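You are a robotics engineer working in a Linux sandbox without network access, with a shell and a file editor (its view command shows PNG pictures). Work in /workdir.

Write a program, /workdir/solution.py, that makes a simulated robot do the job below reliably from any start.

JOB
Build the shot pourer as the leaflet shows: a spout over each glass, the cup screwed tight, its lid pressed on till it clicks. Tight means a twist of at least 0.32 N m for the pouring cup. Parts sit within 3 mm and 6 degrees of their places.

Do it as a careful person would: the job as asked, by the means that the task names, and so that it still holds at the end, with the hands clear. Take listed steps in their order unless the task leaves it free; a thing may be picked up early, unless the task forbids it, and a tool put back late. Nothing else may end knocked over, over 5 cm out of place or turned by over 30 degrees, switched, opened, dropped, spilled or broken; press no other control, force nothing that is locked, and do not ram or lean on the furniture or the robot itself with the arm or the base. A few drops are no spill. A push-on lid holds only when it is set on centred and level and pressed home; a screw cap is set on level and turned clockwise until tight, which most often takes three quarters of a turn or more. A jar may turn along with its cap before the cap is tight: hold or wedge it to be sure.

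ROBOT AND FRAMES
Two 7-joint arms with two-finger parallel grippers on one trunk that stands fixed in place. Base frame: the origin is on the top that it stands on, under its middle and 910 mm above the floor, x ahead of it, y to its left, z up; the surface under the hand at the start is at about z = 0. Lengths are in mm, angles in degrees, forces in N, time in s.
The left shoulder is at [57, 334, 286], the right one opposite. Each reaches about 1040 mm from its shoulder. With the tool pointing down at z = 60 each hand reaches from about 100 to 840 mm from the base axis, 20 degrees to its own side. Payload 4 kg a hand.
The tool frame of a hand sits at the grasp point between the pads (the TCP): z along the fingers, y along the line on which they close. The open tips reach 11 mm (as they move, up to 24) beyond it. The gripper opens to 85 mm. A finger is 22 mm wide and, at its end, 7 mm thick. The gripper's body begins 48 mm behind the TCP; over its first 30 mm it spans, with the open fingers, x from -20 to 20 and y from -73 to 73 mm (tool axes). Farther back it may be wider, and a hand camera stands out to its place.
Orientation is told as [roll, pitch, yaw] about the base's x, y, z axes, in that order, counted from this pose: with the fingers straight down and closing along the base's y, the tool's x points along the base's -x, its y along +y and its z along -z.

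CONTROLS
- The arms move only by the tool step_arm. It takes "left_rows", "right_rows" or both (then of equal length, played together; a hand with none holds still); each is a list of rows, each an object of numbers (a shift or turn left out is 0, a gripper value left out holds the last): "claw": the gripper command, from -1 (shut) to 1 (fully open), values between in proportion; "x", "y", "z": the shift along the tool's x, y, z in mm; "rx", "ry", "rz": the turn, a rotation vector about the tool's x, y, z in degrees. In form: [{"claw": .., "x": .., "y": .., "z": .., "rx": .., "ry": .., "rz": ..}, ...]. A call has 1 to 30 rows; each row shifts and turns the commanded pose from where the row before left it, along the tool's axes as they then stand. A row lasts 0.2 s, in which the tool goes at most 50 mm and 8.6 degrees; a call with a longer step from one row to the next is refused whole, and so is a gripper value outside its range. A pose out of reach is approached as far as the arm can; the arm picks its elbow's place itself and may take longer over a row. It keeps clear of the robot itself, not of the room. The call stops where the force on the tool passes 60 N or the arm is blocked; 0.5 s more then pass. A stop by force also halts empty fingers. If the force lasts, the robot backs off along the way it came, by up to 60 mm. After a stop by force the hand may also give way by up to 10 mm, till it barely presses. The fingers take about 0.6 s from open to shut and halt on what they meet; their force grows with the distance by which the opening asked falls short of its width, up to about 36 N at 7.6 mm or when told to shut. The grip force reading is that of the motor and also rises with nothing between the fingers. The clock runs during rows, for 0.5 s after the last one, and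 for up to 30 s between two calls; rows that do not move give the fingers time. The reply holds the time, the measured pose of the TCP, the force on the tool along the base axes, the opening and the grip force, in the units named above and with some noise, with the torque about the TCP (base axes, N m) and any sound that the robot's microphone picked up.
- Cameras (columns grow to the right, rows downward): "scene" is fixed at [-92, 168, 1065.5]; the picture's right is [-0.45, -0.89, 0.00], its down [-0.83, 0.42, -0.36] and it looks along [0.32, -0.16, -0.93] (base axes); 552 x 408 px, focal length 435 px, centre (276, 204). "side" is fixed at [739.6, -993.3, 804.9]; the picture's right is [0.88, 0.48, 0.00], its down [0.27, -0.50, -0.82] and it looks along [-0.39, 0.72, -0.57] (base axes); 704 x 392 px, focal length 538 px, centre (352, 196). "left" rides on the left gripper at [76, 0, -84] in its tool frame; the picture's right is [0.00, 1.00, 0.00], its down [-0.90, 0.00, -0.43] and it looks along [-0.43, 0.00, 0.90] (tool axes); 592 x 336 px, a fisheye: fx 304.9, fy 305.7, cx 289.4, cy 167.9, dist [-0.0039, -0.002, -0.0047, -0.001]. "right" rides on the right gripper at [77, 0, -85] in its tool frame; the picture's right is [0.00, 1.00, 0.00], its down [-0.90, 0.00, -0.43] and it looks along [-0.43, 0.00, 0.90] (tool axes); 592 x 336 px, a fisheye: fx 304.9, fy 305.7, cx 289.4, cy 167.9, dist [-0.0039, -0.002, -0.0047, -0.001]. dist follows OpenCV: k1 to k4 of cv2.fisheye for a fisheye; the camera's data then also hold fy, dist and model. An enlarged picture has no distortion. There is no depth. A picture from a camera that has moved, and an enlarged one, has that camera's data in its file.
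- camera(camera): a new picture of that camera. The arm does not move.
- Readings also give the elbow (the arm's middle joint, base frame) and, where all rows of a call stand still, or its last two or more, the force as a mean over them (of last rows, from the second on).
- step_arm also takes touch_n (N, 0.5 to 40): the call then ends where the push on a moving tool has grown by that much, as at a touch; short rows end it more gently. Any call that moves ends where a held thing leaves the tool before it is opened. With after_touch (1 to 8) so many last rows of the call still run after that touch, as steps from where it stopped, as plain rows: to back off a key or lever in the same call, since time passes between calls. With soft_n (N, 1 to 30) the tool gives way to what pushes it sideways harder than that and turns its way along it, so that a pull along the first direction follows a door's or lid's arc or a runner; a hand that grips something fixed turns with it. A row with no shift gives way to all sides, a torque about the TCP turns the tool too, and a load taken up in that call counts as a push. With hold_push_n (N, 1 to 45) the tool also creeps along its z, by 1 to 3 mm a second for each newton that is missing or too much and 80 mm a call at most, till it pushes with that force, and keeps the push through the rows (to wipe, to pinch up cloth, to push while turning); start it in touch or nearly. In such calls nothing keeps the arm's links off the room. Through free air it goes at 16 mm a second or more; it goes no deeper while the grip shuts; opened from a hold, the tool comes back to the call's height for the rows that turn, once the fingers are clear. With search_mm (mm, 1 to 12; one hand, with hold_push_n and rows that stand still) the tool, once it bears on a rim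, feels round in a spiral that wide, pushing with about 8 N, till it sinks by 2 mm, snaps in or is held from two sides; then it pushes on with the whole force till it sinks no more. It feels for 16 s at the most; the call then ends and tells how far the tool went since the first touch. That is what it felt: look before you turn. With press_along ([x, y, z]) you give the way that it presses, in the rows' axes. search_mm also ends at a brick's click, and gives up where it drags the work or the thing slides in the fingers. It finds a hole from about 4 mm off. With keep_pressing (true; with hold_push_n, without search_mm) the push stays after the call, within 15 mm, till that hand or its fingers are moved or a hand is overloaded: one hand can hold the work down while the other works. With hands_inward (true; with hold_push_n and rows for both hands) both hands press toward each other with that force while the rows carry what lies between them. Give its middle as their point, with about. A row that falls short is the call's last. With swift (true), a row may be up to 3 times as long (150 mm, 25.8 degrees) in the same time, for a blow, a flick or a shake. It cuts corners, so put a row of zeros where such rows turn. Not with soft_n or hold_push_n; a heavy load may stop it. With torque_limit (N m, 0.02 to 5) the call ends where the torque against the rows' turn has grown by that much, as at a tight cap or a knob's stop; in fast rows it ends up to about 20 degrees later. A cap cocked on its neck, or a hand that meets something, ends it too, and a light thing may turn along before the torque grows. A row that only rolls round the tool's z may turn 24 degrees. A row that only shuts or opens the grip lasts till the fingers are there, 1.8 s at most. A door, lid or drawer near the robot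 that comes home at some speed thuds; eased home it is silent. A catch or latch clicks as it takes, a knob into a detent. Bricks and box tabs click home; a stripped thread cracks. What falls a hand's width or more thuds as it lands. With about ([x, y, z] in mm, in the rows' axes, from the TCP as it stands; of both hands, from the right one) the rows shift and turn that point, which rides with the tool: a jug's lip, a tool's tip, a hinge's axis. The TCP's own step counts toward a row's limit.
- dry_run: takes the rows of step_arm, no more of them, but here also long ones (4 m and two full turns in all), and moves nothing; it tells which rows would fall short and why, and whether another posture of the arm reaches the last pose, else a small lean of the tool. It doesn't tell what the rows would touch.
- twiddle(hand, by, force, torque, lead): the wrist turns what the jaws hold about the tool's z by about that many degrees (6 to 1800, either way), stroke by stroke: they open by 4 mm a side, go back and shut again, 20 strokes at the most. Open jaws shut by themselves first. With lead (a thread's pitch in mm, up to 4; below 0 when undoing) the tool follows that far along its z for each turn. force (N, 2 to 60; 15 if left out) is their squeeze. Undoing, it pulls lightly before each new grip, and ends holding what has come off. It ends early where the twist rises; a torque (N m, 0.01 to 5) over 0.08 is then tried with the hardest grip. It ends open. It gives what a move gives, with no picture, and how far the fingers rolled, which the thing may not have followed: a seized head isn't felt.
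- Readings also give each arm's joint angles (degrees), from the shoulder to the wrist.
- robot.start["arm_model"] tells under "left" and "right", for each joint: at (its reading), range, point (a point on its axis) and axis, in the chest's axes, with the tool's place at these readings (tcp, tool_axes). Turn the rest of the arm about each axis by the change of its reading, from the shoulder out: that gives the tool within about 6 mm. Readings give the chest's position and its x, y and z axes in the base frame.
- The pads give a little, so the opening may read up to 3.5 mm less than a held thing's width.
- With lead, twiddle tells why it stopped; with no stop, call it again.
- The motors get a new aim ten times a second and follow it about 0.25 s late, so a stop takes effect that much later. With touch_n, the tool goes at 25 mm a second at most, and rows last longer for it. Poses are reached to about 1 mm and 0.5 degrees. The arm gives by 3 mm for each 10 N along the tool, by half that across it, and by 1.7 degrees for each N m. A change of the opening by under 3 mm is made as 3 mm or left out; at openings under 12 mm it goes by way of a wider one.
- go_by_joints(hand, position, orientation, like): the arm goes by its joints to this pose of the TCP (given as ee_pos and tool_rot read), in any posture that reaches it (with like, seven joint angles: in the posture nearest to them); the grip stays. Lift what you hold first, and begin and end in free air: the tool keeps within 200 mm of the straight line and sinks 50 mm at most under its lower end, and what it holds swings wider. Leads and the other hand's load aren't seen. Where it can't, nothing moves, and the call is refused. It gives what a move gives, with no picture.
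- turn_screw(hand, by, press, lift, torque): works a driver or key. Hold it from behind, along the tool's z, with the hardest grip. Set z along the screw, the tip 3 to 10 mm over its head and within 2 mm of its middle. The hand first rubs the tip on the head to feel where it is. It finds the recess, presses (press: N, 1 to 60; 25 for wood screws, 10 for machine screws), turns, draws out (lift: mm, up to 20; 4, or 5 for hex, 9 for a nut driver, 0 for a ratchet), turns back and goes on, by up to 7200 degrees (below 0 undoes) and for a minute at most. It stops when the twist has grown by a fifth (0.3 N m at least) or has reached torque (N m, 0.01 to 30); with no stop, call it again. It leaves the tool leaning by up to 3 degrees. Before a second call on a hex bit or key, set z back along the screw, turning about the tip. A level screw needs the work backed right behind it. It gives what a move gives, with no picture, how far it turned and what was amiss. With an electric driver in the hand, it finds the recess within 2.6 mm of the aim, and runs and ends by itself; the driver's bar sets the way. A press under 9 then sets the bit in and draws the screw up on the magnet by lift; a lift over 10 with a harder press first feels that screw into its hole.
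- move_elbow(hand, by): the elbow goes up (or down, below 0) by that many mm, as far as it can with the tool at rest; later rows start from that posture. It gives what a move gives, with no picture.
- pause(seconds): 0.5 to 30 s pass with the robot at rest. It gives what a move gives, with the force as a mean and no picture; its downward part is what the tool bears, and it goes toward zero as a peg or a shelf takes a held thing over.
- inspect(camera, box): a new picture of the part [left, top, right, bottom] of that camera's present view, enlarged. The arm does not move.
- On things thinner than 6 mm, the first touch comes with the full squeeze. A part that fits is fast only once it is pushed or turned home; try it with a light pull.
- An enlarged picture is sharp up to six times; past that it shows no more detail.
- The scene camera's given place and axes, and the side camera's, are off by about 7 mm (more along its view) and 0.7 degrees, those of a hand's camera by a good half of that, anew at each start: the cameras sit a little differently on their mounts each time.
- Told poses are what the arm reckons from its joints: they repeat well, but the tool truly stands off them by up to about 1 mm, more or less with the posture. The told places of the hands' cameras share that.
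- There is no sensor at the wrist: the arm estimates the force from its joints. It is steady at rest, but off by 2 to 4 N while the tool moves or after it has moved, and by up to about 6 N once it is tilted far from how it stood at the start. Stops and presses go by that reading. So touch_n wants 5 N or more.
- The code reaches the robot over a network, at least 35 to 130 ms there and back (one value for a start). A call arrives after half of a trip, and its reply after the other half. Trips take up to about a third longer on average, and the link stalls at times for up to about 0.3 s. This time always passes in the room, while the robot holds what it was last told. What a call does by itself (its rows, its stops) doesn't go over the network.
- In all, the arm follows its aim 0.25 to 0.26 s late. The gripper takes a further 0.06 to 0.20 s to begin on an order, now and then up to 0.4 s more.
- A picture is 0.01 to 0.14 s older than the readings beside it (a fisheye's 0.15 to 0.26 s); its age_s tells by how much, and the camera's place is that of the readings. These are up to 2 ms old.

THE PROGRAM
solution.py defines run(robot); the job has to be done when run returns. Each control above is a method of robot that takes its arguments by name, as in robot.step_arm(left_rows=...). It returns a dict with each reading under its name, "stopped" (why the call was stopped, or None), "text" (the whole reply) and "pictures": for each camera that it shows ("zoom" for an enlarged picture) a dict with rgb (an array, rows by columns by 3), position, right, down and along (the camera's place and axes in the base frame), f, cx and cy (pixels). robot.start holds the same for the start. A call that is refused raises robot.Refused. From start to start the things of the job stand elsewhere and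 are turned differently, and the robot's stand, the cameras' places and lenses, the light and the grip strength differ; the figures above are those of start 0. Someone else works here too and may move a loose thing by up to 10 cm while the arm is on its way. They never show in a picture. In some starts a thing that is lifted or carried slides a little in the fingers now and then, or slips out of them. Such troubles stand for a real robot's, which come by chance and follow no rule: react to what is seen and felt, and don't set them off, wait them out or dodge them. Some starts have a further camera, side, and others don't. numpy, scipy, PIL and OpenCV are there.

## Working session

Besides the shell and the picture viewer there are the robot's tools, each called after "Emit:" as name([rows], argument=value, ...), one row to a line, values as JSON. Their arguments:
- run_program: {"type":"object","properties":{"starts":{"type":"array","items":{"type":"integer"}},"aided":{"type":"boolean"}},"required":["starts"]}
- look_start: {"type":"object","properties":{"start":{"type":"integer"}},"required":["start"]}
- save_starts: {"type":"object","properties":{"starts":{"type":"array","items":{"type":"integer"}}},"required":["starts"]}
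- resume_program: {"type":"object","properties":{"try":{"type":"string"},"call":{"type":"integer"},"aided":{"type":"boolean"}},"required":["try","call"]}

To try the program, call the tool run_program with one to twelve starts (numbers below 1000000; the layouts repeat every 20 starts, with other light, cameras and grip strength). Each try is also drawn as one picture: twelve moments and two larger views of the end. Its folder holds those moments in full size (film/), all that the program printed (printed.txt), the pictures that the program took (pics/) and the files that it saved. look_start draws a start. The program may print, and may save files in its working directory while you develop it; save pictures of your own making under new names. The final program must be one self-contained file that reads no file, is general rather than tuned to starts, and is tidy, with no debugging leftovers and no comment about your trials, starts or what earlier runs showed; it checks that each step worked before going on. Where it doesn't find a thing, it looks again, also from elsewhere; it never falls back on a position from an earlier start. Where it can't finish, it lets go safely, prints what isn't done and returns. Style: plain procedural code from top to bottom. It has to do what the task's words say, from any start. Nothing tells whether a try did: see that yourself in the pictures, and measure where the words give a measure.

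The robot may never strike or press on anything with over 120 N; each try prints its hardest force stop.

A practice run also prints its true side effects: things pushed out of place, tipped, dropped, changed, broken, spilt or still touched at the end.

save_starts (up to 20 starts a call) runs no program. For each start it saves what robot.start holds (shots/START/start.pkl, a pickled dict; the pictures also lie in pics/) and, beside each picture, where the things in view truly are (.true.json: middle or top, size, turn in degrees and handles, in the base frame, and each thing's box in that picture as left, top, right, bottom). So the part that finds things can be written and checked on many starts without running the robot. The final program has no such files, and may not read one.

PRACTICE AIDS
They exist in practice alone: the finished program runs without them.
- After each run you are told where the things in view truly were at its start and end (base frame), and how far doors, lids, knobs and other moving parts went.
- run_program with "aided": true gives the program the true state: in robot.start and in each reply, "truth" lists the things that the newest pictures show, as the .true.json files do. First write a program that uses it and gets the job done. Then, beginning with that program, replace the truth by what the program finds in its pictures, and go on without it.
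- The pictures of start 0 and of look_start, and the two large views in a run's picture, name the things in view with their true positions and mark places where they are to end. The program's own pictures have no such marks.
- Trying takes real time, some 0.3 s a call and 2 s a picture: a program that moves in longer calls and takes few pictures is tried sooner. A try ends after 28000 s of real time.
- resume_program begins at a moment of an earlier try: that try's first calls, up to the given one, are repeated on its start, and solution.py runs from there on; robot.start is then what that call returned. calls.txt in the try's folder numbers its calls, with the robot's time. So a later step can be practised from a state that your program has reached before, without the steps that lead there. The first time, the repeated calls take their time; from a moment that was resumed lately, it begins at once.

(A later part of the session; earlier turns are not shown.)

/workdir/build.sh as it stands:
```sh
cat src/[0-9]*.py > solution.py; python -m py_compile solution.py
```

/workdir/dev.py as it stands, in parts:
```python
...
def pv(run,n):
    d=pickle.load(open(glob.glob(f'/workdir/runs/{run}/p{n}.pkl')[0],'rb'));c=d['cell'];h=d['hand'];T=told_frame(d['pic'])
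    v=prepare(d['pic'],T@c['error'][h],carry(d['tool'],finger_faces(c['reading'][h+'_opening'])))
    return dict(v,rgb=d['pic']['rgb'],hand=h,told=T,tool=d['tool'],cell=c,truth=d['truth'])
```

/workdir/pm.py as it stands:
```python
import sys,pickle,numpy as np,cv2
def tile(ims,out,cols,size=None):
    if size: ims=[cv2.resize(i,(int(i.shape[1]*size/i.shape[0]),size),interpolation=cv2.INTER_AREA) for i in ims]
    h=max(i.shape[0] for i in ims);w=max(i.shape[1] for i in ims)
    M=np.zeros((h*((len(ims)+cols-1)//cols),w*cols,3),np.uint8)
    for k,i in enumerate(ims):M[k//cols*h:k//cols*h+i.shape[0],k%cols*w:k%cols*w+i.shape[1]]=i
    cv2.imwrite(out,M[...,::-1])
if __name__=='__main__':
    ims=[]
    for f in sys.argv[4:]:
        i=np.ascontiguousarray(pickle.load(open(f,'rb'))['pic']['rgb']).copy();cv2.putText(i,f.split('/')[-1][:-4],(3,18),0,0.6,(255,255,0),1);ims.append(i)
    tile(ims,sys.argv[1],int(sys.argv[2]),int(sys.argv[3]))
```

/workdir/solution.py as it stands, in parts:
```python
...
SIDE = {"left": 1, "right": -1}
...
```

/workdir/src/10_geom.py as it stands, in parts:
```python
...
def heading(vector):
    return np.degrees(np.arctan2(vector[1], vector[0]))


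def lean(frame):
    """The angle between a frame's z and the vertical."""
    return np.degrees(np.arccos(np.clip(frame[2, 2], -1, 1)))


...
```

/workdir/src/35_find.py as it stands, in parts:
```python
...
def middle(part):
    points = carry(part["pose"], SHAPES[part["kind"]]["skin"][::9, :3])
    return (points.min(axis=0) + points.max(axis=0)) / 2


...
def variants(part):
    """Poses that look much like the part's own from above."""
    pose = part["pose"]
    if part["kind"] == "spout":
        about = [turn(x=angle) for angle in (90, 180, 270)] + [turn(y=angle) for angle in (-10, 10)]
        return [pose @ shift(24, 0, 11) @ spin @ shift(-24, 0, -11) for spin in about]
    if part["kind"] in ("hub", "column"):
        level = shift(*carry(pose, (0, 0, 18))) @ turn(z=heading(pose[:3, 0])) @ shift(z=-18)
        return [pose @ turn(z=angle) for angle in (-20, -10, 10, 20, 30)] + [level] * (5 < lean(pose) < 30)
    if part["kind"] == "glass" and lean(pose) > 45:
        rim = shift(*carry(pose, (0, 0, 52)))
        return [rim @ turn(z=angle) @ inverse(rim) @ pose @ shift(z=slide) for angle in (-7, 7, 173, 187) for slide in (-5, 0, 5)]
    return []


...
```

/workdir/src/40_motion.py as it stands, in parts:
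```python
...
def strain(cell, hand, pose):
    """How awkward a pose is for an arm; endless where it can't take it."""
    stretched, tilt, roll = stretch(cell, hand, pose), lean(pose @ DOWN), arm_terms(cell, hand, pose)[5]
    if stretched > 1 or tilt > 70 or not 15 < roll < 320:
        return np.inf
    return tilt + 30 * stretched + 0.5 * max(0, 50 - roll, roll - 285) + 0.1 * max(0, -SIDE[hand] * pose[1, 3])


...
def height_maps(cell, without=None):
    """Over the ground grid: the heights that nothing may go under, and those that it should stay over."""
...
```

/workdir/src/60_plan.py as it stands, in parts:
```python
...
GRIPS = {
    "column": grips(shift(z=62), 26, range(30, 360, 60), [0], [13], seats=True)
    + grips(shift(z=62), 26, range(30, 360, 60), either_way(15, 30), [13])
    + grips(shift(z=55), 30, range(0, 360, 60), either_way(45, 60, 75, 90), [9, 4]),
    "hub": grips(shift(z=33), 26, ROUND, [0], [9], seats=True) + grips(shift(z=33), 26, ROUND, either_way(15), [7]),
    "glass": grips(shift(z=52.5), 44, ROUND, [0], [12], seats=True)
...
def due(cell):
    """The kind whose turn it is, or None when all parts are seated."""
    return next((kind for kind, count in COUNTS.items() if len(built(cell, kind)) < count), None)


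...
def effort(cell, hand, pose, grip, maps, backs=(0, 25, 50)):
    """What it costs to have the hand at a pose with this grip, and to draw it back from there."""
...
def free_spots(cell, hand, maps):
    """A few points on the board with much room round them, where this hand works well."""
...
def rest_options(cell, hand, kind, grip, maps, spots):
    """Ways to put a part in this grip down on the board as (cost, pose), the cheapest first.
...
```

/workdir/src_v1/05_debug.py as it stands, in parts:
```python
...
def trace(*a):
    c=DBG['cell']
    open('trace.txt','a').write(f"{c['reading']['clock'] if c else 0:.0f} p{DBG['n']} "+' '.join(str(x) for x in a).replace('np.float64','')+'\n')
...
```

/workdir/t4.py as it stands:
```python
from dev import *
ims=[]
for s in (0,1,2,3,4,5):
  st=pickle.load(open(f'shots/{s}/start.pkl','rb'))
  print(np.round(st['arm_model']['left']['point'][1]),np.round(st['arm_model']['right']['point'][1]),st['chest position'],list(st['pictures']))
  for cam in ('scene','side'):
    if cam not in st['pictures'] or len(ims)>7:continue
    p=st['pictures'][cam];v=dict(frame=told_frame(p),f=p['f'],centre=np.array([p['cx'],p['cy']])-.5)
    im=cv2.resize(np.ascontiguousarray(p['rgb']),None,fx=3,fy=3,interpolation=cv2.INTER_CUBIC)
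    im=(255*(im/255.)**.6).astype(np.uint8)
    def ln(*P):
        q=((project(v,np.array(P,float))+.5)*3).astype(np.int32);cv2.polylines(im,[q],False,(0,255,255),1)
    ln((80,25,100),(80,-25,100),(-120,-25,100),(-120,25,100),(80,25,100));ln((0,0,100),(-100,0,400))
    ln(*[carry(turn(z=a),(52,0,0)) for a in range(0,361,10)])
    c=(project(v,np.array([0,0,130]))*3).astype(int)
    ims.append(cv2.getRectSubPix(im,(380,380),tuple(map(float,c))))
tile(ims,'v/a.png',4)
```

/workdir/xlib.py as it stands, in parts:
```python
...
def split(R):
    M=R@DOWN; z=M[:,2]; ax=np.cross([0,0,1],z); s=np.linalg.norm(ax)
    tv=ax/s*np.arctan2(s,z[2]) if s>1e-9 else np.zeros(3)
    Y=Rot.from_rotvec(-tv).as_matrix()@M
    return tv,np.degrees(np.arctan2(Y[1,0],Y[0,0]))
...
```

```bash
cd /workdir && sed -i 's/ + \[level\] \* (5 < lean(pose) < 30)/ + ([level] if 5 < lean(pose) < 30 else [])/' src/35_find.py && time python t4.py 017 2
```

```text
start20 p16 23s n16 lid['0.78/2'] 
start20 p67 14s n11 lid['0.74/0'] 
start21 p16 26s n16 lid['0.76/3'] 
start21 p32 17s n15 lid['0.76/3'] 
start22 p16 19s n16 lid['0.78/3'] 
start22 p117 7s n6 lid['0.82/3'] MISS spout [399.0, -15.0, 116.0] t4
start23 p16 30s n16 lid['0.69/0'] 
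start23 p34 27s n15 lid['0.77/0'] 
start24 p16 17s n16 lid['0.80/0'] 
start24 p110 11s n7 lid['0.79/3'] MISS spout [400.0, 37.0, 118.0] t0
start25 p16 24s n16 lid['0.77/0'] 
start25 p26 27s n16 lid['0.78/0'] 
start26 p16 20s n16 lid['0.72/0'] 
start26 p126 12s n5 lid['0.73/0'] MISS spout [281.0, -14.0, 117.0] t4
start27 p16 35s n16 lid['0.71/0'] spout s0.51 d5 t90/90
start27 p80 20s n9 lid['0.74/0'] 
start29 p16 26s n16 lid['0.64/0'] 
start29 p32 21s n15 lid['0.71/2'] 
real	3m22.683s
user	6m21.450s
sys	0m1.988s
```

```bash
cd /workdir && sh build.sh && cat > sm.py <<'E'
import sys,glob,re
for d in sorted(glob.glob(f'runs/{sys.argv[1]}_start*'),key=lambda d:int(d.split('start')[1])):
    L=open(d+'/trace.txt').read().split('\n');out=[]
    for l in L:
        w=l.split()
        if len(w)<3:continue
        if w[2]=='MISHAP':out.append(f"\n   !{w[1]} "+' '.join(w[3:]).replace('hand did not get where it was sent','stop').replace('; the commanded pose is now the measured one','')[:130]+'\n   ')
        elif w[2]=='in' and w[4]!='0':out.append(f"{w[3][:2]}#{w[4]}")
        elif w[2]=='SEATED':
            v=[float(x) for x in re.findall(r'-?[\d.]+',l.split('[')[1].split(']')[0])]
            bad=float(w[4])<0.55 or v[0]>2 or abs(v[1])>2 or v[2]>(6.5 if w[3]=='spout' else 3)
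            out.append(w[3][:2].upper()+(f"({w[1]} {w[4]} {v})" if bad else ''))
        elif w[2]=='aside':out.append('aside'+w[1])
        elif w[2]=='untwist':out.append('U')
        elif w[2]=='HEARD':out.append('<'+' '.join(w[3:])[:20]+'>')
    print(d[5:],L[-2].split()[0]+'s',' '.join(out))
E
```

```text
(no output)
```

Emit:
run_program(starts=[28,30,31,32,33,34,35,36], aided=true)

```text
start 28: the program ran to its end; ended at 1047 s after 640 calls; force stops 0; side effects: none; picture: runs/019_start28/film.png
truly, at the start (base frame, mm): marble base middle [315.0, 65.0, 29.0], turned -5.0 degrees; walnut column middle [496.0, 348.0, 47.0], turned -10.0 degrees; brass hub middle [335.0, 517.0, 35.0], turned 143.0 degrees; shot glass middle [231.0, 386.0, 37.0], turned 21.0 degrees; copper spout middle [260.0, -160.0, 19.0], turned 154.0 degrees; shot glass middle [183.0, 240.0, 37.0], turned -179.0 degrees; copper spout middle [163.0, -191.0, 16.0], turned 135.0 degrees; shot glass middle [315.0, 329.0, 37.0], turned 64.0 degrees; copper spout middle [232.0, -292.0, 19.0], turned 82.0 degrees; shot glass middle [493.0, 412.0, 37.0], turned 136.0 degrees; copper spout middle [241.0, -229.0, 19.0], turned 167.0 degrees; shot glass middle [414.0, 253.0, 37.0], turned -90.0 degrees; copper spout middle [343.0, -256.0, 19.0], turned 109.0 degrees; shot glass middle [413.0, 341.0, 37.0], turned -27.0 degrees; copper spout middle [369.0, -367.0, 16.0], turned -55.0 degrees; pouring cup middle [450.0, -155.0, 57.0], turned -90.0 degrees
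truly, at the end (base frame, mm): marble base middle [315.0, 65.0, 29.0], turned -5.0 degrees; walnut column middle [315.0, 65.0, 66.0], turned 53.0 degrees; brass hub middle [315.0, 65.0, 113.0], turned 115.0 degrees; shot glass middle [275.0, 154.0, 57.0], turned 136.0 degrees; copper spout middle [383.0, 60.0, 118.0], turned -5.0 degrees; shot glass middle [357.0, -25.0, 57.0], turned 40.0 degrees; copper spout middle [286.0, 127.0, 118.0], turned 115.0 degrees; shot glass middle [259.0, -15.0, 57.0], turned 58.0 degrees; copper spout middle [354.0, 121.0, 118.0], turned 55.0 degrees; shot glass middle [219.0, 74.0, 57.0], turned -108.0 degrees; copper spout middle [276.0, 10.0, 118.0], turned -125.0 degrees; shot glass middle [413.0, 56.0, 57.0], turned -35.0 degrees; copper spout middle [247.0, 71.0, 118.0], turned 176.0 degrees; shot glass middle [372.0, 145.0, 57.0], turned 28.0 degrees; copper spout middle [344.0, 4.0, 118.0], turned -65.0 degrees; pouring cup middle [315.0, 65.0, 176.0], turned -9.0 degrees
Trouble with the cup: it won't go into its seat
The shot pourer is built.

start 30: the program ran to its end; ended at 1241 s after 829 calls; force stops 0; side effects: none; picture: runs/019_start30/film.png
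truly, at the start (base frame, mm): marble base middle [340.0, -80.0, 29.0], turned -90.0 degrees; walnut column middle [429.0, 220.0, 47.0], turned 151.0 degrees; brass hub middle [304.0, 335.0, 35.0], turned -67.0 degrees; shot glass middle [206.0, 81.0, 37.0], turned -91.0 degrees; copper spout middle [256.0, -494.0, 19.0], turned -96.0 degrees; shot glass middle [246.0, 140.0, 37.0], turned 85.0 degrees; copper spout middle [172.0, -286.0, 15.0], turned 30.0 degrees; shot glass middle [334.0, 103.0, 37.0], turned -90.0 degrees; copper spout middle [169.0, -424.0, 16.0], turned 148.0 degrees; shot glass middle [363.0, 194.0, 37.0], turned 75.0 degrees; copper spout middle [307.0, -276.0, 19.0], turned 10.0 degrees; shot glass middle [442.0, 108.0, 37.0], turned -42.0 degrees; copper spout middle [492.0, -85.0, 19.0], turned 88.0 degrees; shot glass middle [513.0, 221.0, 37.0], turned 62.0 degrees; copper spout middle [319.0, -500.0, 19.0], turned -44.0 degrees; pouring cup middle [450.0, -305.0, 57.0], turned -90.0 degrees
truly, at the end (base frame, mm): marble base middle [340.0, -80.0, 29.0], turned -90.0 degrees; walnut column middle [340.0, -80.0, 66.0], turned 91.0 degrees; brass hub middle [339.0, -80.0, 113.0], turned 32.0 degrees; shot glass middle [426.0, -130.0, 57.0], turned 45.0 degrees; copper spout middle [281.0, -116.0, 117.0], turned -148.0 degrees; shot glass middle [340.0, -179.0, 57.0], turned -64.0 degrees; copper spout middle [172.0, -286.0, 15.0], turned 30.0 degrees; shot glass middle [255.0, -30.0, 57.0], turned 30.0 degrees; copper spout middle [400.0, -112.0, 117.0], turned -28.0 degrees; shot glass middle [341.0, 19.0, 57.0], turned -44.0 degrees; copper spout middle [337.0, -11.0, 117.0], turned 92.0 degrees; shot glass middle [254.0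, -129.0, 57.0], turned -133.0 degrees; copper spout middle [492.0, -85.0, 19.0], turned 88.0 degrees; shot glass middle [426.0, -31.0, 57.0], turned -179.0 degrees; copper spout middle [279.0, -47.0, 116.0], turned 152.0 degrees; pouring cup middle [300.0, -300.0, 57.0], turned -151.0 degrees
Trouble with the glass: the left hand did not get where it was sent (stopped in row 5 (left hand): the force on the tool changed by as much as was asked; the commanded pose now lies on the row's line, as far along as the tool got)
Trouble with the spout: the right hand did not get where it was sent (stopped in row 10 (right hand): the held thing left the tool; the commanded pose is now the measured one)
Trouble with the spout: no hand can get hold of it
Trouble with the spout: no hand can get hold of it
Trouble with the spout: no hand can get hold of it
Trouble with the spout: no hand can get hold of it
Trouble with the spout: no hand can get hold of it
Trouble with the spout: no hand can get hold of it
Trouble with the spout: no hand can get hold of it
Trouble with the spout: no hand can get hold of it
Trouble with the spout: no hand can get hold of it
Trouble with the spout: no hand can get hold of it
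Trouble with the spout: no hand can get hold of it
Trouble with the spout: no hand can get hold of it
Trouble with the spout: no hand can get hold of it
Trouble with the spout: no hand can get hold of it
Not done: 2 x spout, 1 x cup, 1 x lid

start 31: the program ran to its end; ended at 930 s after 588 calls; force stops 0; side effects: none; picture: runs/019_start31/film.png
truly, at the start (base frame, mm): marble base middle [340.0, -30.0, 29.0], turned -90.0 degrees; walnut column middle [497.0, 237.0, 47.0], turned -77.0 degrees; brass hub middle [304.0, 345.0, 35.0], turned -90.0 degrees; shot glass middle [254.0, 198.0, 37.0], turned 176.0 degrees; copper spout middle [162.0, -276.0, 16.0], turned 180.0 degrees; shot glass middle [101.0, 139.0, 19.0], turned 148.0 degrees; copper spout middle [177.0, -386.0, 19.0], turned -48.0 degrees; shot glass middle [352.0, 156.0, 37.0], turned -18.0 degrees; copper spout middle [288.0, -320.0, 19.0], turned 89.0 degrees; shot glass middle [473.0, 160.0, 37.0], turned 164.0 degrees; copper spout middle [158.0, -30.0, 16.0], turned 142.0 degrees; shot glass middle [433.0, 297.0, 37.0], turned 151.0 degrees; copper spout middle [484.0, -356.0, 19.0], turned 180.0 degrees; shot glass middle [414.0, 372.0, 37.0], turned 43.0 degrees; copper spout middle [375.0, -371.0, 19.0], turned 119.0 degrees; pouring cup middle [450.0, -255.0, 57.0], turned -90.0 degrees
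truly, at the end (base frame, mm): marble base middle [339.0, -30.0, 29.0], turned -90.0 degrees; walnut column middle [340.0, -30.0, 66.0], turned -32.0 degrees; brass hub middle [340.0, -30.0, 113.0], turned -150.0 degrees; shot glass middle [338.0, 67.0, 57.0], turned 175.0 degrees; copper spout middle [340.0, 38.0, 118.0], turned 90.0 degrees; shot glass middle [338.0, -127.0, 57.0], turned -81.0 degrees; copper spout middle [398.0, -64.0, 118.0], turned -30.0 degrees; shot glass middle [424.0, 19.0, 57.0], turned 133.0 degrees; copper spout middle [281.0, -64.0, 118.0], turned -149.0 degrees; shot glass middle [423.0, -78.0, 57.0], turned 104.0 degrees; copper spout middle [281.0, 5.0, 118.0], turned 150.0 degrees; shot glass middle [254.0, 19.0, 57.0], turned 74.0 degrees; copper spout middle [339.0, -98.0, 118.0], turned -90.0 degrees; shot glass middle [255.0, -78.0, 57.0], turned -76.0 degrees; copper spout middle [398.0, 4.0, 118.0], turned 31.0 degrees; pouring cup middle [340.0, -30.0, 176.0], turned 133.0 degrees
Trouble with the spout: the right hand has no way to its work
The shot pourer is built.

start 32: the program ran to its end; ended at 917 s after 559 calls; force stops 0; side effects: none; picture: runs/019_start32/film.png
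truly, at the start (base frame, mm): marble base middle [339.0, -30.0, 29.0], turned -90.0 degrees; walnut column middle [472.0, 366.0, 47.0], turned 170.0 degrees; brass hub middle [345.0, 416.0, 35.0], turned -156.0 degrees; shot glass middle [208.0, 258.0, 37.0], turned 87.0 degrees; copper spout middle [238.0, -411.0, 19.0], turned 147.0 degrees; shot glass middle [190.0, 195.0, 37.0], turned -166.0 degrees; copper spout middle [196.0, -322.0, 19.0], turned -27.0 degrees; shot glass middle [335.0, 153.0, 37.0], turned -90.0 degrees; copper spout middle [171.0, -144.0, 16.0], turned 118.0 degrees; shot glass middle [335.0, 229.0, 37.0], turned -90.0 degrees; copper spout middle [192.0, -248.0, 19.0], turned 106.0 degrees; shot glass middle [415.0, 153.0, 37.0], turned -90.0 degrees; copper spout middle [340.0, -445.0, 19.0], turned -174.0 degrees; shot glass middle [476.0, 223.0, 37.0], turned -134.0 degrees; copper spout middle [358.0, -366.0, 19.0], turned -78.0 degrees; pouring cup middle [449.0, -255.0, 57.0], turned -90.0 degrees
truly, at the end (base frame, mm): marble base middle [339.0, -30.0, 29.0], turned -90.0 degrees; walnut column middle [340.0, -30.0, 66.0], turned 89.0 degrees; brass hub middle [340.0, -30.0, 113.0], turned 150.0 degrees; shot glass middle [339.0, -129.0, 57.0], turned -93.0 degrees; copper spout middle [281.0, -64.0, 118.0], turned -149.0 degrees; shot glass middle [341.0, 68.0, 57.0], turned -167.0 degrees; copper spout middle [399.0, -64.0, 118.0], turned -29.0 degrees; shot glass middle [425.0, -80.0, 57.0], turned 15.0 degrees; copper spout middle [398.0, 5.0, 118.0], turned 31.0 degrees; shot glass middle [255.0, 19.0, 57.0], turned 90.0 degrees; copper spout middle [340.0, 38.0, 118.0], turned 90.0 degrees; shot glass middle [424.0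, 17.0, 57.0], turned 89.0 degrees; copper spout middle [339.0, -98.0, 118.0], turned -90.0 degrees; shot glass middle [255.0, -80.0, 57.0], turned 45.0 degrees; copper spout middle [281.0, 4.0, 118.0], turned 150.0 degrees; pouring cup middle [340.0, -30.0, 176.0], turned 124.0 degrees
The shot pourer is built.

start 33: the program ran to its end; ended at 1184 s after 738 calls; force stops 0; side effects: none; picture: runs/019_start33/film.png
truly, at the start (base frame, mm): marble base middle [339.0, 70.0, 29.0], turned -90.0 degrees; walnut column middle [456.0, 438.0, 47.0], turned 171.0 degrees; brass hub middle [372.0, 541.0, 30.0], turned -89.0 degrees; shot glass middle [208.0, 401.0, 37.0], turned -93.0 degrees; copper spout middle [145.0, 61.0, 16.0], turned 163.0 degrees; shot glass middle [257.0, 288.0, 37.0], turned 82.0 degrees; copper spout middle [162.0, -282.0, 16.0], turned 170.0 degrees; shot glass middle [425.0, 240.0, 37.0], turned -105.0 degrees; copper spout middle [182.0, -114.0, 19.0], turned 97.0 degrees; shot glass middle [308.0, 400.0, 37.0], turned -46.0 degrees; copper spout middle [285.0, -272.0, 19.0], turned -119.0 degrees; shot glass middle [382.0, 395.0, 37.0], turned -171.0 degrees; copper spout middle [444.0, -259.0, 19.0], turned -10.0 degrees; shot glass middle [528.0, 382.0, 37.0], turned -46.0 degrees; copper spout middle [491.0, -360.0, 16.0], turned -107.0 degrees; pouring cup middle [449.0, -155.0, 57.0], turned -90.0 degrees
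truly, at the end (base frame, mm): marble base middle [339.0, 70.0, 29.0], turned -90.0 degrees; walnut column middle [339.0, 70.0, 66.0], turned -153.0 degrees; brass hub middle [339.0, 70.0, 113.0], turned -91.0 degrees; shot glass middle [339.0, 168.0, 57.0], turned -3.0 degrees; copper spout middle [398.0, 35.0, 118.0], turned -31.0 degrees; shot glass middle [254.0, 118.0, 57.0], turned 144.0 degrees; copper spout middle [399.0, 103.0, 118.0], turned 29.0 degrees; shot glass middle [254.0, 22.0, 57.0], turned -165.0 degrees; copper spout middle [341.0, 138.0, 118.0], turned 89.0 degrees; shot glass middle [340.0, -27.0, 57.0], turned -166.0 degrees; copper spout middle [338.0, 2.0, 118.0], turned -91.0 degrees; shot glass middle [423.0, 120.0, 57.0], turned -111.0 degrees; copper spout middle [281.0, 105.0, 118.0], turned 149.0 degrees; shot glass middle [424.0, 22.0, 57.0], turned 44.0 degrees; copper spout middle [280.0, 36.0, 118.0], turned -151.0 degrees; pouring cup middle [339.0, 70.0, 176.0], turned -1.0 degrees
Trouble with the hub: no hand can get hold of it
Trouble with the hub: no hand can get hold of it
Trouble with the hub: no hand can get hold of it
Trouble with the hub: no hand can get hold of it
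Trouble with the hub: no hand can get hold of it
Trouble with the spout: the left hand has no way to its work
The shot pourer is built.

start 34: the program ran to its end; ended at 1088 s after 767 calls; force stops 0; side effects: none; picture: runs/019_start34/film.png
truly, at the start (base frame, mm): marble base middle [356.0, -73.0, 29.0], turned 98.0 degrees; walnut column middle [405.0, 250.0, 47.0], turned -120.0 degrees; brass hub middle [389.0, 351.0, 35.0], turned 6.0 degrees; shot glass middle [270.0, 225.0, 37.0], turned 117.0 degrees; copper spout middle [168.0, -202.0, 16.0], turned -143.0 degrees; shot glass middle [98.0, 100.0, 19.0], turned 84.0 degrees; copper spout middle [202.0, -458.0, 19.0], turned -123.0 degrees; shot glass middle [342.0, 144.0, 37.0], turned 8.0 degrees; copper spout middle [148.0, -328.0, 15.0], turned 130.0 degrees; shot glass middle [510.0, 263.0, 37.0], turned 130.0 degrees; copper spout middle [292.0, -327.0, 19.0], turned -60.0 degrees; shot glass middle [452.0, 127.0, 37.0], turned -163.0 degrees; copper spout middle [441.0, -449.0, 19.0], turned -146.0 degrees; shot glass middle [541.0, 173.0, 37.0], turned 69.0 degrees; copper spout middle [347.0, -384.0, 19.0], turned -90.0 degrees; pouring cup middle [450.0, -305.0, 57.0], turned -90.0 degrees
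truly, at the end (base frame, mm): marble base middle [356.0, -73.0, 29.0], turned 98.0 degrees; walnut column middle [356.0, -73.0, 66.0], turned 157.0 degrees; brass hub middle [356.0, -73.0, 113.0], turned 157.0 degrees; shot glass middle [344.0, 24.0, 57.0], turned 124.0 degrees; copper spout middle [411.0, -32.0, 116.0], turned 37.0 degrees; shot glass middle [369.0, -172.0, 57.0], turned 119.0 degrees; copper spout middle [348.0, -5.0, 117.0], turned 96.0 degrees; shot glass middle [266.0, -36.0, 57.0], turned 136.0 degrees; copper spout middle [147.0, -328.0, 15.0], turned 129.0 degrees; shot glass middle [447.0, -112.0, 57.0], turned -117.0 degrees; copper spout middle [420.0, -100.0, 117.0], turned -23.0 degrees; shot glass middle [434.0, -14.0, 57.0], turned -156.0 degrees; copper spout middle [365.0, -141.0, 117.0], turned -83.0 degrees; shot glass middle [278.0, -134.0, 57.0], turned 17.0 degrees; copper spout middle [293.0, -47.0, 117.0], turned 157.0 degrees; pouring cup middle [450.0, -305.0, 57.0], turned -90.0 degrees
Trouble with the spout: no hand can get hold of it
Trouble with the spout: no hand can get hold of it
Trouble with the spout: no hand can get hold of it
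Trouble with the spout: no hand can get hold of it
Trouble with the spout: no hand can get hold of it
Trouble with the spout: no hand can get hold of it
Trouble with the spout: no hand can get hold of it
Trouble with the spout: no hand can get hold of it
Trouble with the spout: no hand can get hold of it
Trouble with the spout: no hand can get hold of it
Trouble with the spout: no hand can get hold of it
Trouble with the spout: no hand can get hold of it
Trouble with the spout: no hand can get hold of it
Trouble with the spout: no hand can get hold of it
Trouble with the spout: no hand can get hold of it
Trouble with the spout: no hand can get hold of it
Not done: 1 x spout, 1 x cup, 1 x lid

start 35: the program ran to its end; ended at 2680 s after 1581 calls; force stops 0; side effects: none; picture: runs/019_start35/film.png
truly, at the start (base frame, mm): marble base middle [340.0, -30.0, 29.0], turned -90.0 degrees; walnut column middle [299.0, 246.0, 47.0], turned -83.0 degrees; brass hub middle [298.0, 409.0, 35.0], turned -173.0 degrees; shot glass middle [201.0, 170.0, 37.0], turned 42.0 degrees; copper spout middle [262.0, -324.0, 19.0], turned -104.0 degrees; shot glass middle [99.0, 100.0, 19.0], turned -80.0 degrees; copper spout middle [286.0, -235.0, 19.0], turned 103.0 degrees; shot glass middle [370.0, 241.0, 37.0], turned 135.0 degrees; copper spout middle [135.0, -72.0, 7.0], turned -117.0 degrees; shot glass middle [506.0, 225.0, 37.0], turned -1.0 degrees; copper spout middle [265.0, -426.0, 19.0], turned -104.0 degrees; shot glass middle [522.0, 323.0, 37.0], turned -161.0 degrees; copper spout middle [382.0, 119.0, 19.0], turned 177.0 degrees; shot glass middle [449.0, 376.0, 37.0], turned -71.0 degrees; copper spout middle [359.0, -365.0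, 19.0], turned -19.0 degrees; pouring cup middle [450.0, -255.0, 57.0], turned -90.0 degrees
truly, at the end (base frame, mm): marble base middle [339.0, -30.0, 29.0], turned -90.0 degrees; walnut column middle [339.0, -30.0, 66.0], turned -28.0 degrees; brass hub middle [339.0, -29.0, 113.0], turned 94.0 degrees; shot glass middle [339.0, 69.0, 57.0], turned 41.0 degrees; copper spout middle [343.0, -98.0, 117.0], turned -86.0 degrees; shot glass middle [341.0, -127.0, 57.0], turned 59.0 degrees; copper spout middle [278.0, 1.0, 116.0], turned 154.0 degrees; shot glass middle [254.0, 19.0, 57.0], turned 59.0 degrees; copper spout middle [371.0, 281.0, 16.0], turned 0.0 degrees; shot glass middle [425.0, 21.0, 57.0], turned 118.0 degrees; copper spout middle [334.0, 39.0, 117.0], turned 96.0 degrees; shot glass middle [255.0, -80.0, 57.0], turned 80.0 degrees; copper spout middle [283.0, -68.0, 117.0], turned -145.0 degrees; shot glass middle [426.0, -78.0, 57.0], turned -11.0 degrees; copper spout middle [396.0, 9.0, 117.0], turned 34.0 degrees; pouring cup middle [450.0, -255.0, 57.0], turned -90.0 degrees
Trouble with the glass: the fingers did not close on it
Trouble with the spout: it won't go into its seat
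Not done: 1 x spout, 1 x cup, 1 x lid

start 36: the program ran to its end; ended at 698 s after 371 calls; force stops 0; side effects: none; picture: runs/019_start36/film.png
truly, at the start (base frame, mm): marble base middle [339.0, 70.0, 29.0], turned -90.0 degrees; walnut column middle [465.0, 373.0, 47.0], turned 26.0 degrees; brass hub middle [355.0, 534.0, 31.0], turned -77.0 degrees; shot glass middle [241.0, 301.0, 37.0], turned -113.0 degrees; copper spout middle [142.0, -36.0, 10.0], turned 84.0 degrees; shot glass middle [101.0, 164.0, 28.0], turned -12.0 degrees; copper spout middle [146.0, 62.0, 15.0], turned -135.0 degrees; shot glass middle [319.0, 313.0, 37.0], turned -38.0 degrees; copper spout middle [146.0, -264.0, 16.0], turned -172.0 degrees; shot glass middle [364.0, 397.0, 37.0], turned -97.0 degrees; copper spout middle [188.0, -178.0, 19.0], turned -60.0 degrees; shot glass middle [415.0, 253.0, 37.0], turned -90.0 degrees; copper spout middle [542.0, -228.0, 19.0], turned 57.0 degrees; shot glass middle [548.0, 330.0, 37.0], turned 16.0 degrees; copper spout middle [416.0, -358.0, 16.0], turned -75.0 degrees; pouring cup middle [449.0, -155.0, 57.0], turned -90.0 degrees
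truly, at the end (base frame, mm): marble base middle [340.0, 70.0, 29.0], turned -90.0 degrees; walnut column middle [340.0, 70.0, 67.0], turned 30.0 degrees; brass hub middle [355.0, 534.0, 31.0], turned -77.0 degrees; shot glass middle [241.0, 301.0, 37.0], turned -113.0 degrees; copper spout middle [142.0, -36.0, 10.0], turned 84.0 degrees; shot glass middle [101.0, 164.0, 28.0], turned -12.0 degrees; copper spout middle [146.0, 62.0, 15.0], turned -135.0 degrees; shot glass middle [319.0, 313.0, 37.0], turned -38.0 degrees; copper spout middle [146.0, -264.0, 16.0], turned -172.0 degrees; shot glass middle [364.0, 397.0, 37.0], turned -97.0 degrees; copper spout middle [188.0, -178.0, 19.0], turned -60.0 degrees; shot glass middle [415.0, 253.0, 37.0], turned -90.0 degrees; copper spout middle [542.0, -228.0, 19.0], turned 57.0 degrees; shot glass middle [548.0, 330.0, 37.0], turned 16.0 degrees; copper spout middle [416.0, -358.0, 16.0], turned -76.0 degrees; pouring cup middle [450.0, -155.0, 57.0], turned -90.0 degrees
Trouble with the hub: no hand can get hold of it
Trouble with the hub: no hand can get hold of it
Trouble with the hub: no hand can get hold of it
Trouble with the hub: no hand can get hold of it
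Trouble with the hub: no hand can get hold of it
Trouble with the hub: no hand can get hold of it
Trouble with the hub: no hand can get hold of it
Trouble with the hub: no hand can get hold of it
Trouble with the hub: no hand can get hold of it
Trouble with the hub: no hand can get hold of it
Trouble with the hub: no hand can get hold of it
Trouble with the hub: no hand can get hold of it
Trouble with the hub: no hand can get hold of it
Trouble with the hub: no hand can get hold of it
Trouble with the hub: no hand can get hold of it
Trouble with the hub: no hand can get hold of it
Not done: 1 x hub, 6 x glass, 6 x spout, 1 x cup, 1 x lid
```

```bash
cd /workdir && python sm.py 019 | uniq -f1 | cut -c1-260 | awk '{k=$0; sub(/!p[0-9]+/,"",k); if(k ~ /^ *$/) next; if(k!=p) print; p=k}'; for s in 28 31 32 33; do echo "= $s"; grep -E "twiddle|press|HEARD| in (cup|lid)|SEATED (cup|lid)" runs/019_start$s/trace.txt | cut -c1-220; done
```

```text
019_start28 1042s U CO hu#1 HU GL GL GL GL gl#1 GL asidep82 GL SP SP SP SP SP SP cu#1 cu#2 cu#3 cu#4 cu#5 
   !p159 cup it won't go into its seat
    asidep161 CU <snap> LI
019_start30 1240s CO hu#1 HU 
   !p39 glass the left stop (stopped in row 5 (left hand): the force on the tool changed by as much as was asked; the commanded pose now l
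    U U GL GL GL GL GL GL SP <thud> 
   !p106 spout the right stop (stopped in row 10 (right hand): the held thing left the tool)
    asidep118 sp#1 sp#2 sp#3 SP asidep139 SP asidep151 SP 
   !p159 spout no hand can get hold of it
    U U 
   !p201 spout no hand can get hold of it
    U U 
   !p211 spout no hand can get hold of it
    U 
   !p219 spout no hand can get hold of it
    U U 
   !p227 spout no hand can get hold of it
    U U 
   !p235 spout no hand can get hold of it
    U U 
   !p243 spout no hand can get hold of it
    U 
   !p251 spout no hand can get hold of it
    U U 
   !p267 spout no hand can get hold of it
    U
019_start31 925s U CO HU GL GL(p48 0.84 [0.8, 2.4, 1.5]) GL GL GL(p72 0.82 [0.5, 2.5, 1.9]) asidep76 GL SP SP 
   !p100 spout the right hand has no way to its work
    SP asidep120 SP asidep132 SP asidep144 SP CU <snap> LI
019_start32 912s U CO HU GL(p40 0.75 [0.6, 2.1, 1.3]) GL GL GL gl#1 GL GL SP SP U SP SP asidep119 SP asidep131 SP cu#1 CU <snap> LI
019_start33 1179s U CO 
   !p26 hub no hand can get hold of it
    asidep78 HU GL GL GL GL GL asidep130 GL SP SP 
   !p155 spout the left hand has no way to its work
    SP SP asidep183 SP asidep195 SP U U U CU U U U <snap> LI U
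019_start34 1088s CO HU GL GL GL GL GL asidep76 GL SP SP SP SP asidep121 SP 
   !p129 spout no hand can get hold of it
    U U 
   !p137 spout no hand can get hold of it
    U U 
   !p145 spout no hand can get hold of it
    U U 
   !p153 spout no hand can get hold of it
    U U 
   !p161 spout no hand can get hold of it
    U U 
   !p169 spout no hand can get hold of it
    U U 
   !p177 spout no hand can get hold of it
    U U 
   !p185 spout no hand can get hold of it
    U U 
   !p193 spout no hand can get hold of it
    U 
   !p201 spout no hand can get hold of it
    U U 
   !p209 spout no hand can get hold of it
    U U 
   !p217 spout no hand can get hold of it
    U U 
   !p225 spout no hand can get hold of it
    U U 
   !p233 spout no hand can get hold of it
    U U 
   !p241 spout no hand can get hold of it
    U U 
   !p249 spout no hand can get hold of it
    U
019_start35 2670s U CO HU GL 
   !p42 glass the fingers did not close on it
    GL GL GL GL asidep86 GL SP SP SP asidep124 sp#1 sp#2 sp#3 sp#4 sp#5 
   !p145 spout it won't go into its seat
    asidep147 SP SP asidep175 asidep179 asidep183 asidep187 asidep191 asidep195 asidep199 asidep203 asidep207 asidep211 asidep215 U asidep219 asidep223 asidep227 asidep231 asidep235 U asidep239 U asidep243 asidep247 asidep251 asidep255 asidep259 asidep263 U as
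019_start36 677s U CO 
   !p24 hub no hand can get hold of it
    U U 
   !p120 hub no hand can get hold of it
    U U 
   !p128 hub no hand can get hold of it
= 28
703 p144  in cup 0 [ 0.4 11.7  0.3] right
733 p147  in cup 1 [ 2.9 10.7  1.8] right
745 p150  in cup 2 [ 0.5 11.7  0.2] right
774 p153  in cup 3 [ 0.2 11.6  1.4] right
786 p156  in cup 4 [ 0.4 11.7  0.2] right
817 p159  in cup 5 [ 2.2 11.5  1.7] right
886 p175  in cup 0 [0.1 6.7 0.2] right
927 p175   twiddle [-0.5 -1.6 91.3] [0.6, -0.1, 0.0] [-0.07, 0.06, -0.05] 70.4  {'fingers rolled': 600.0, 'strokes': 4}
983 p175   twiddle [ 0.5 -1.1 91.3] [-0.4, -1.0, 0.1] [0.21, 0.08, -0.11] 70.0 the twist at the wrist rose to the torque asked for {'fingers rolled': 488.0, 'strokes': 6}
995 p175   twiddle [ 0.2 -0.6 91.3] [-1.2, -0.8, -0.5] [0.24, -0.01, -0.06] 70.4 the twist at the wrist rose to the torque asked for {'fingers rolled': 2.0, 'strokes': 2}
1001 p177  SEATED cup 0.58 [0.1 1.4 0.1] e[ 0.9 -0.4  0.6] t0/0
1032 p183  in lid 0 [0.4 2.1 1. ] right
1034 p183   press [0.4 1.3 1.9] [-1.4, 1.7, 2.2] [-0.26, -0.23, 0.06] 21.9  
1034 p183   press [0.6 1.6 1.8] [-1.2, 0.0, 5.0] [-0.1, -0.12, 0.01] 21.9  
1036 p183   press [0.7 1.6 1.7] [-1.6, -0.2, 7.1] [0.04, -0.23, 0.06] 21.9  
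1037 p183   press [0.5 1.7 1.1] [-1.0, -0.7, 9.0] [0.1, -0.06, -0.04] 21.9  
1038 p183 HEARD snap
1038 p183   press [0.4 1.7 0.1] [-1.7, -1.2, 9.6] [-0.02, -0.03, -0.2] 21.9  {'heard': 'snap'}
1042 p185  SEATED lid 0.89 [0.  0.4 0.8] [316.  65. 234.] t1
= 31
766 p158  in cup 0 [1.4 6.1 0.6] right
815 p158   twiddle [-2.1  2.1 91.2] [0.6, 0.0, 0.4] [-0.2, 0.15, -0.09] 70.4  {'fingers rolled': 600.0, 'strokes': 4}
869 p158   twiddle [-3.8 -1.3 91.1] [-0.3, -0.4, -0.1] [-0.04, 0.0, -0.19] 70.4 the twist at the wrist rose to the torque asked for {'fingers rolled': 485.0, 'strokes': 5}
881 p158   twiddle [-4.1 -0.3 91.1] [0.0, -0.8, 0.2] [0.05, 0.01, -0.1] 70.0 the twist at the wrist rose to the torque asked for {'fingers rolled': 11.0, 'strokes': 2}
887 p160  SEATED cup 0.58 [ 0.1 -0.2  0.5] e[-0.6 -0.7  2.4] t1/0
916 p166  in lid 0 [1.  1.3 1.8] right
917 p166   press [-0.6 -6.3  1.2] [0.6, -0.9, 4.9] [0.06, -0.01, 0.02] 21.6  
918 p166   press [-0.9 -6.4  1.2] [0.9, -1.5, 6.7] [0.16, 0.14, -0.02] 21.6  
919 p166   press [-0.3 -5.6  1.2] [0.8, -1.4, 8.4] [0.18, 0.11, 0.02] 21.6  
920 p166   press [-0.2 -5.9  0.9] [1.3, -1.4, 10.7] [0.14, 0.22, 0.02] 21.6  
921 p166 HEARD snap
921 p166   press [-0.6 -5.1 -0. ] [0.6, -1.4, 13.5] [0.06, 0.49, -0.02] 21.6  {'heard': 'snap'}
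925 p168  SEATED lid 0.76 [0.  0.7 0.5] [337. -30. 237.] t0
= 32
722 p145  in cup 0 [ 0.3 11.5  0.2] right
747 p148  in cup 1 [2.3 6.8 0.7] right
795 p148   twiddle [-2.5  1.5 91.4] [-1.2, -0.4, 2.0] [-0.03, -0.22, 0.03] 70.3  {'fingers rolled': 600.0, 'strokes': 4}
849 p148   twiddle [ 0.5 -0.2 91.4] [-0.4, -0.9, 1.8] [0.08, 0.0, 0.13] 70.3 the twist at the wrist rose to the torque asked for {'fingers rolled': 502.0, 'strokes': 5}
861 p148   twiddle [ 0.  -0.6 91.4] [-1.6, 0.1, 1.0] [-0.22, -0.07, -0.05] 70.1 the twist at the wrist rose to the torque asked for {'fingers rolled': 2.0, 'strokes': 2}
866 p150  SEATED cup 0.7 [0.2 0.6 0.3] e[ 0.3 -0.2 -0.1] t0/0
902 p156  in lid 0 [1.8 2.  1.9] right
904 p156   press [ 0.8 -0.5  1.8] [-0.5, -1.1, 1.2] [-0.05, 0.01, -0.04] 22.1  
904 p156   press [ 1.  -0.3  1.6] [-1.0, -0.9, 4.7] [-0.1, -0.15, 0.0] 22.1  
906 p156   press [1.1 0.1 1.4] [-0.7, -1.2, 6.5] [-0.16, -0.04, -0.06] 22.1  
907 p156   press [0.6 0.7 1.3] [-0.7, -1.5, 8.4] [0.09, -0.09, 0.01] 22.1  
908 p156 HEARD snap
908 p156   press [0.5 1.  0.2] [-1.4, -1.9, 10.5] [0.06, -0.22, 0.09] 22.1  {'heard': 'snap'}
912 p158  SEATED lid 0.86 [0.4 0.8 2.2] [340. -31. 234.] t2
= 33
1021 p209  in cup 0 [0.1 6.5 0.3] right
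1061 p209   twiddle [-2.6  0.8 91. ] [0.7, -1.4, 1.5] [0.07, 0.18, 0.11] 70.3  {'fingers rolled': 600.0, 'strokes': 4}
1117 p209   twiddle [-1.8 -2.9 90.9] [1.1, -0.6, 1.4] [-0.02, 0.2, 0.09] 70.3 the twist at the wrist rose to the torque asked for {'fingers rolled': 487.0, 'strokes': 6}
1128 p209   twiddle [-2.3 -2.6 90.9] [0.7, -0.4, 0.1] [-0.04, 0.2, -0.01] 70.3 the twist at the wrist rose to the torque asked for {'fingers rolled': 2.0, 'strokes': 2}
1134 p211  SEATED cup 0.61 [0.2 0.2 0.3] e[-0.6  0.5  0.6] t0/0
1168 p217  in lid 0 [1.  2.9 0.2] right
1169 p217   press [-1.8  0.1  2.9] [0.6, -2.1, 4.4] [0.21, -0.01, 0.14] 21.6  
1170 p217   press [-1.9 -0.3  2.7] [0.5, -2.0, 7.6] [0.23, 0.01, 0.13] 21.6  
1171 p217   press [-1.7  0.1  2.7] [0.1, -2.3, 9.1] [0.17, 0.0, 0.16] 21.6  
1172 p217 HEARD snap
1172 p217   press [-2.  -0.   1.5] [0.1, -0.9, 10.4] [0.03, 0.07, 0.13] 21.6  {'heard': 'snap'}
1176 p219  SEATED lid 0.86 [0.4 1.1 2.4] [338.  72. 235.] t3
```

View /workdir/runs/019_start32/film.png

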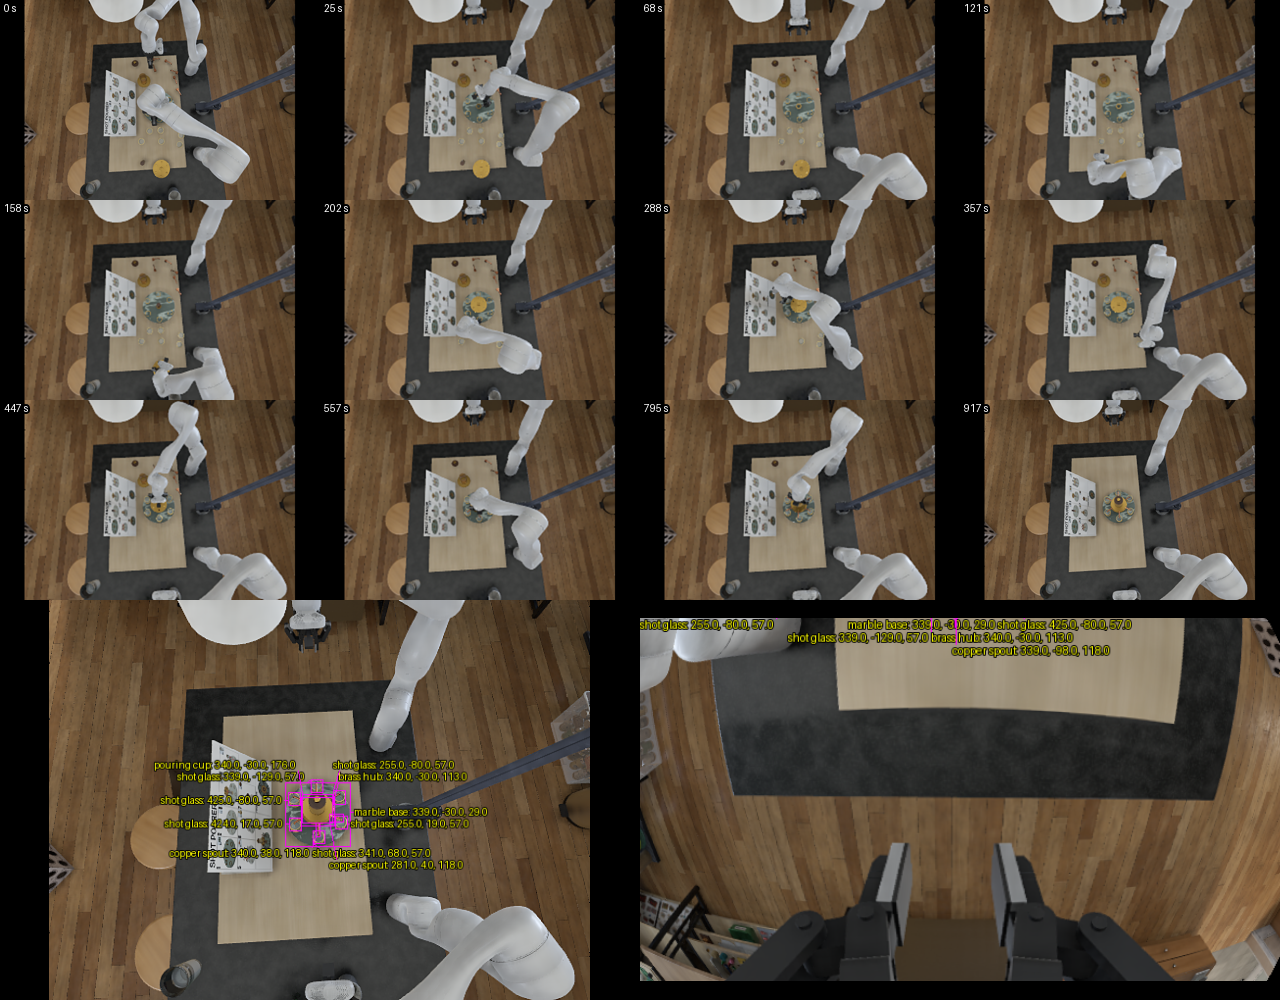

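```bash
cd /workdir && for d in runs/017_* runs/019_*; do echo $d $(stat -c %y $d/p1.pkl 2>/dev/null| cut -c12-16) $(stat -c %y $d/trace.txt | cut -c12-16); done | paste - - -; cat > t5.py <<'E'
from dev import *
import re
def last_cell(run,n):
    c=pv(run,n)['cell'];return c
for run,n in (('019_start30',202),('019_start34',138),('019_start36',33),('019_start33',35)):
    c=last_cell(run,n);print(run,c['desk'][:3,3],due(c),len(c['failed']))
    for p in c['loose']:
        if p['kind']!=due(c):continue
        maps=height_maps(c,without=p)
        print(' ',p['kind'],middle(p).round(),round(lean(p['pose'])),round(heading(p['pose'][:3,0])),round(p['score'],2))
        for hand in SIDE:
            st={'dir':0,'strain':0,'crowd':0,'ok':[]}
            for g in GRIPS[p['kind']]:
                pose=p['pose']@g['frame']
                if not(pose[2,2]<-0.4 and abs(pose[2,1])<0.45):st['dir']+=1
                elif strain(c,hand,pose)==np.inf:st['strain']+=1
                elif effort(c,hand,pose,g,maps)==np.inf:st['crowd']+=1
                else:st['ok'].append(g)
            sp=free_spots(c,hand,maps)
            print('   ',hand,st['dir'],st['strain'],st['crowd'],len(st['ok']),[len(rest_options(c,hand,p['kind'],g,maps,sp)) for g in st['ok'][:10]])
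E
python t5.py
```

```text
runs/017_start20 12:26 13:02	runs/017_start21 12:26 12:57	runs/017_start22 12:26 13:02
runs/017_start23 12:26 13:07	runs/017_start24 12:26 13:03	runs/017_start25 12:26 13:07
runs/017_start26 12:26 13:13	runs/017_start27 12:26 13:34	runs/017_start28 12:27
runs/017_start29 12:26 13:02	runs/019_start28 13:52 14:23	runs/019_start30 13:52 14:23
runs/019_start31 13:52 14:19	runs/019_start32 13:52 14:19	runs/019_start33 13:52 14:24
runs/019_start34 13:52 14:20	runs/019_start35 13:52 14:54	runs/019_start36 13:52 14:09
019_start30 [441.12 -80.84   8.88] spout 2
  spout [ 169. -289.   12.] 10 30 0.86
    left 132 14 28 0 []
    right 132 36 6 0 []
  spout [490. -86.  19.] 2 88 0.81
    left 138 12 24 0 []
    right 138 6 30 0 []
019_start34 [443.23 -79.62   9.39] spout 0
  spout [ 152. -333.   20.] 10 128 0.69
    left 132 14 28 0 []
    right 132 36 6 0 []
019_start36 [442.06  68.66   9.26] hub 0
  hub [356. 531.  26.] 18 102 0.83
    left 0 11 61 0 []
    right 0 72 0 0 []
019_start33 [441.19  70.83  10.22] hub 1
  hub [372. 539.  26.] 14 90 0.81
    left 0 11 59 2 [27, 29]
    right 0 72 0 0 []
```

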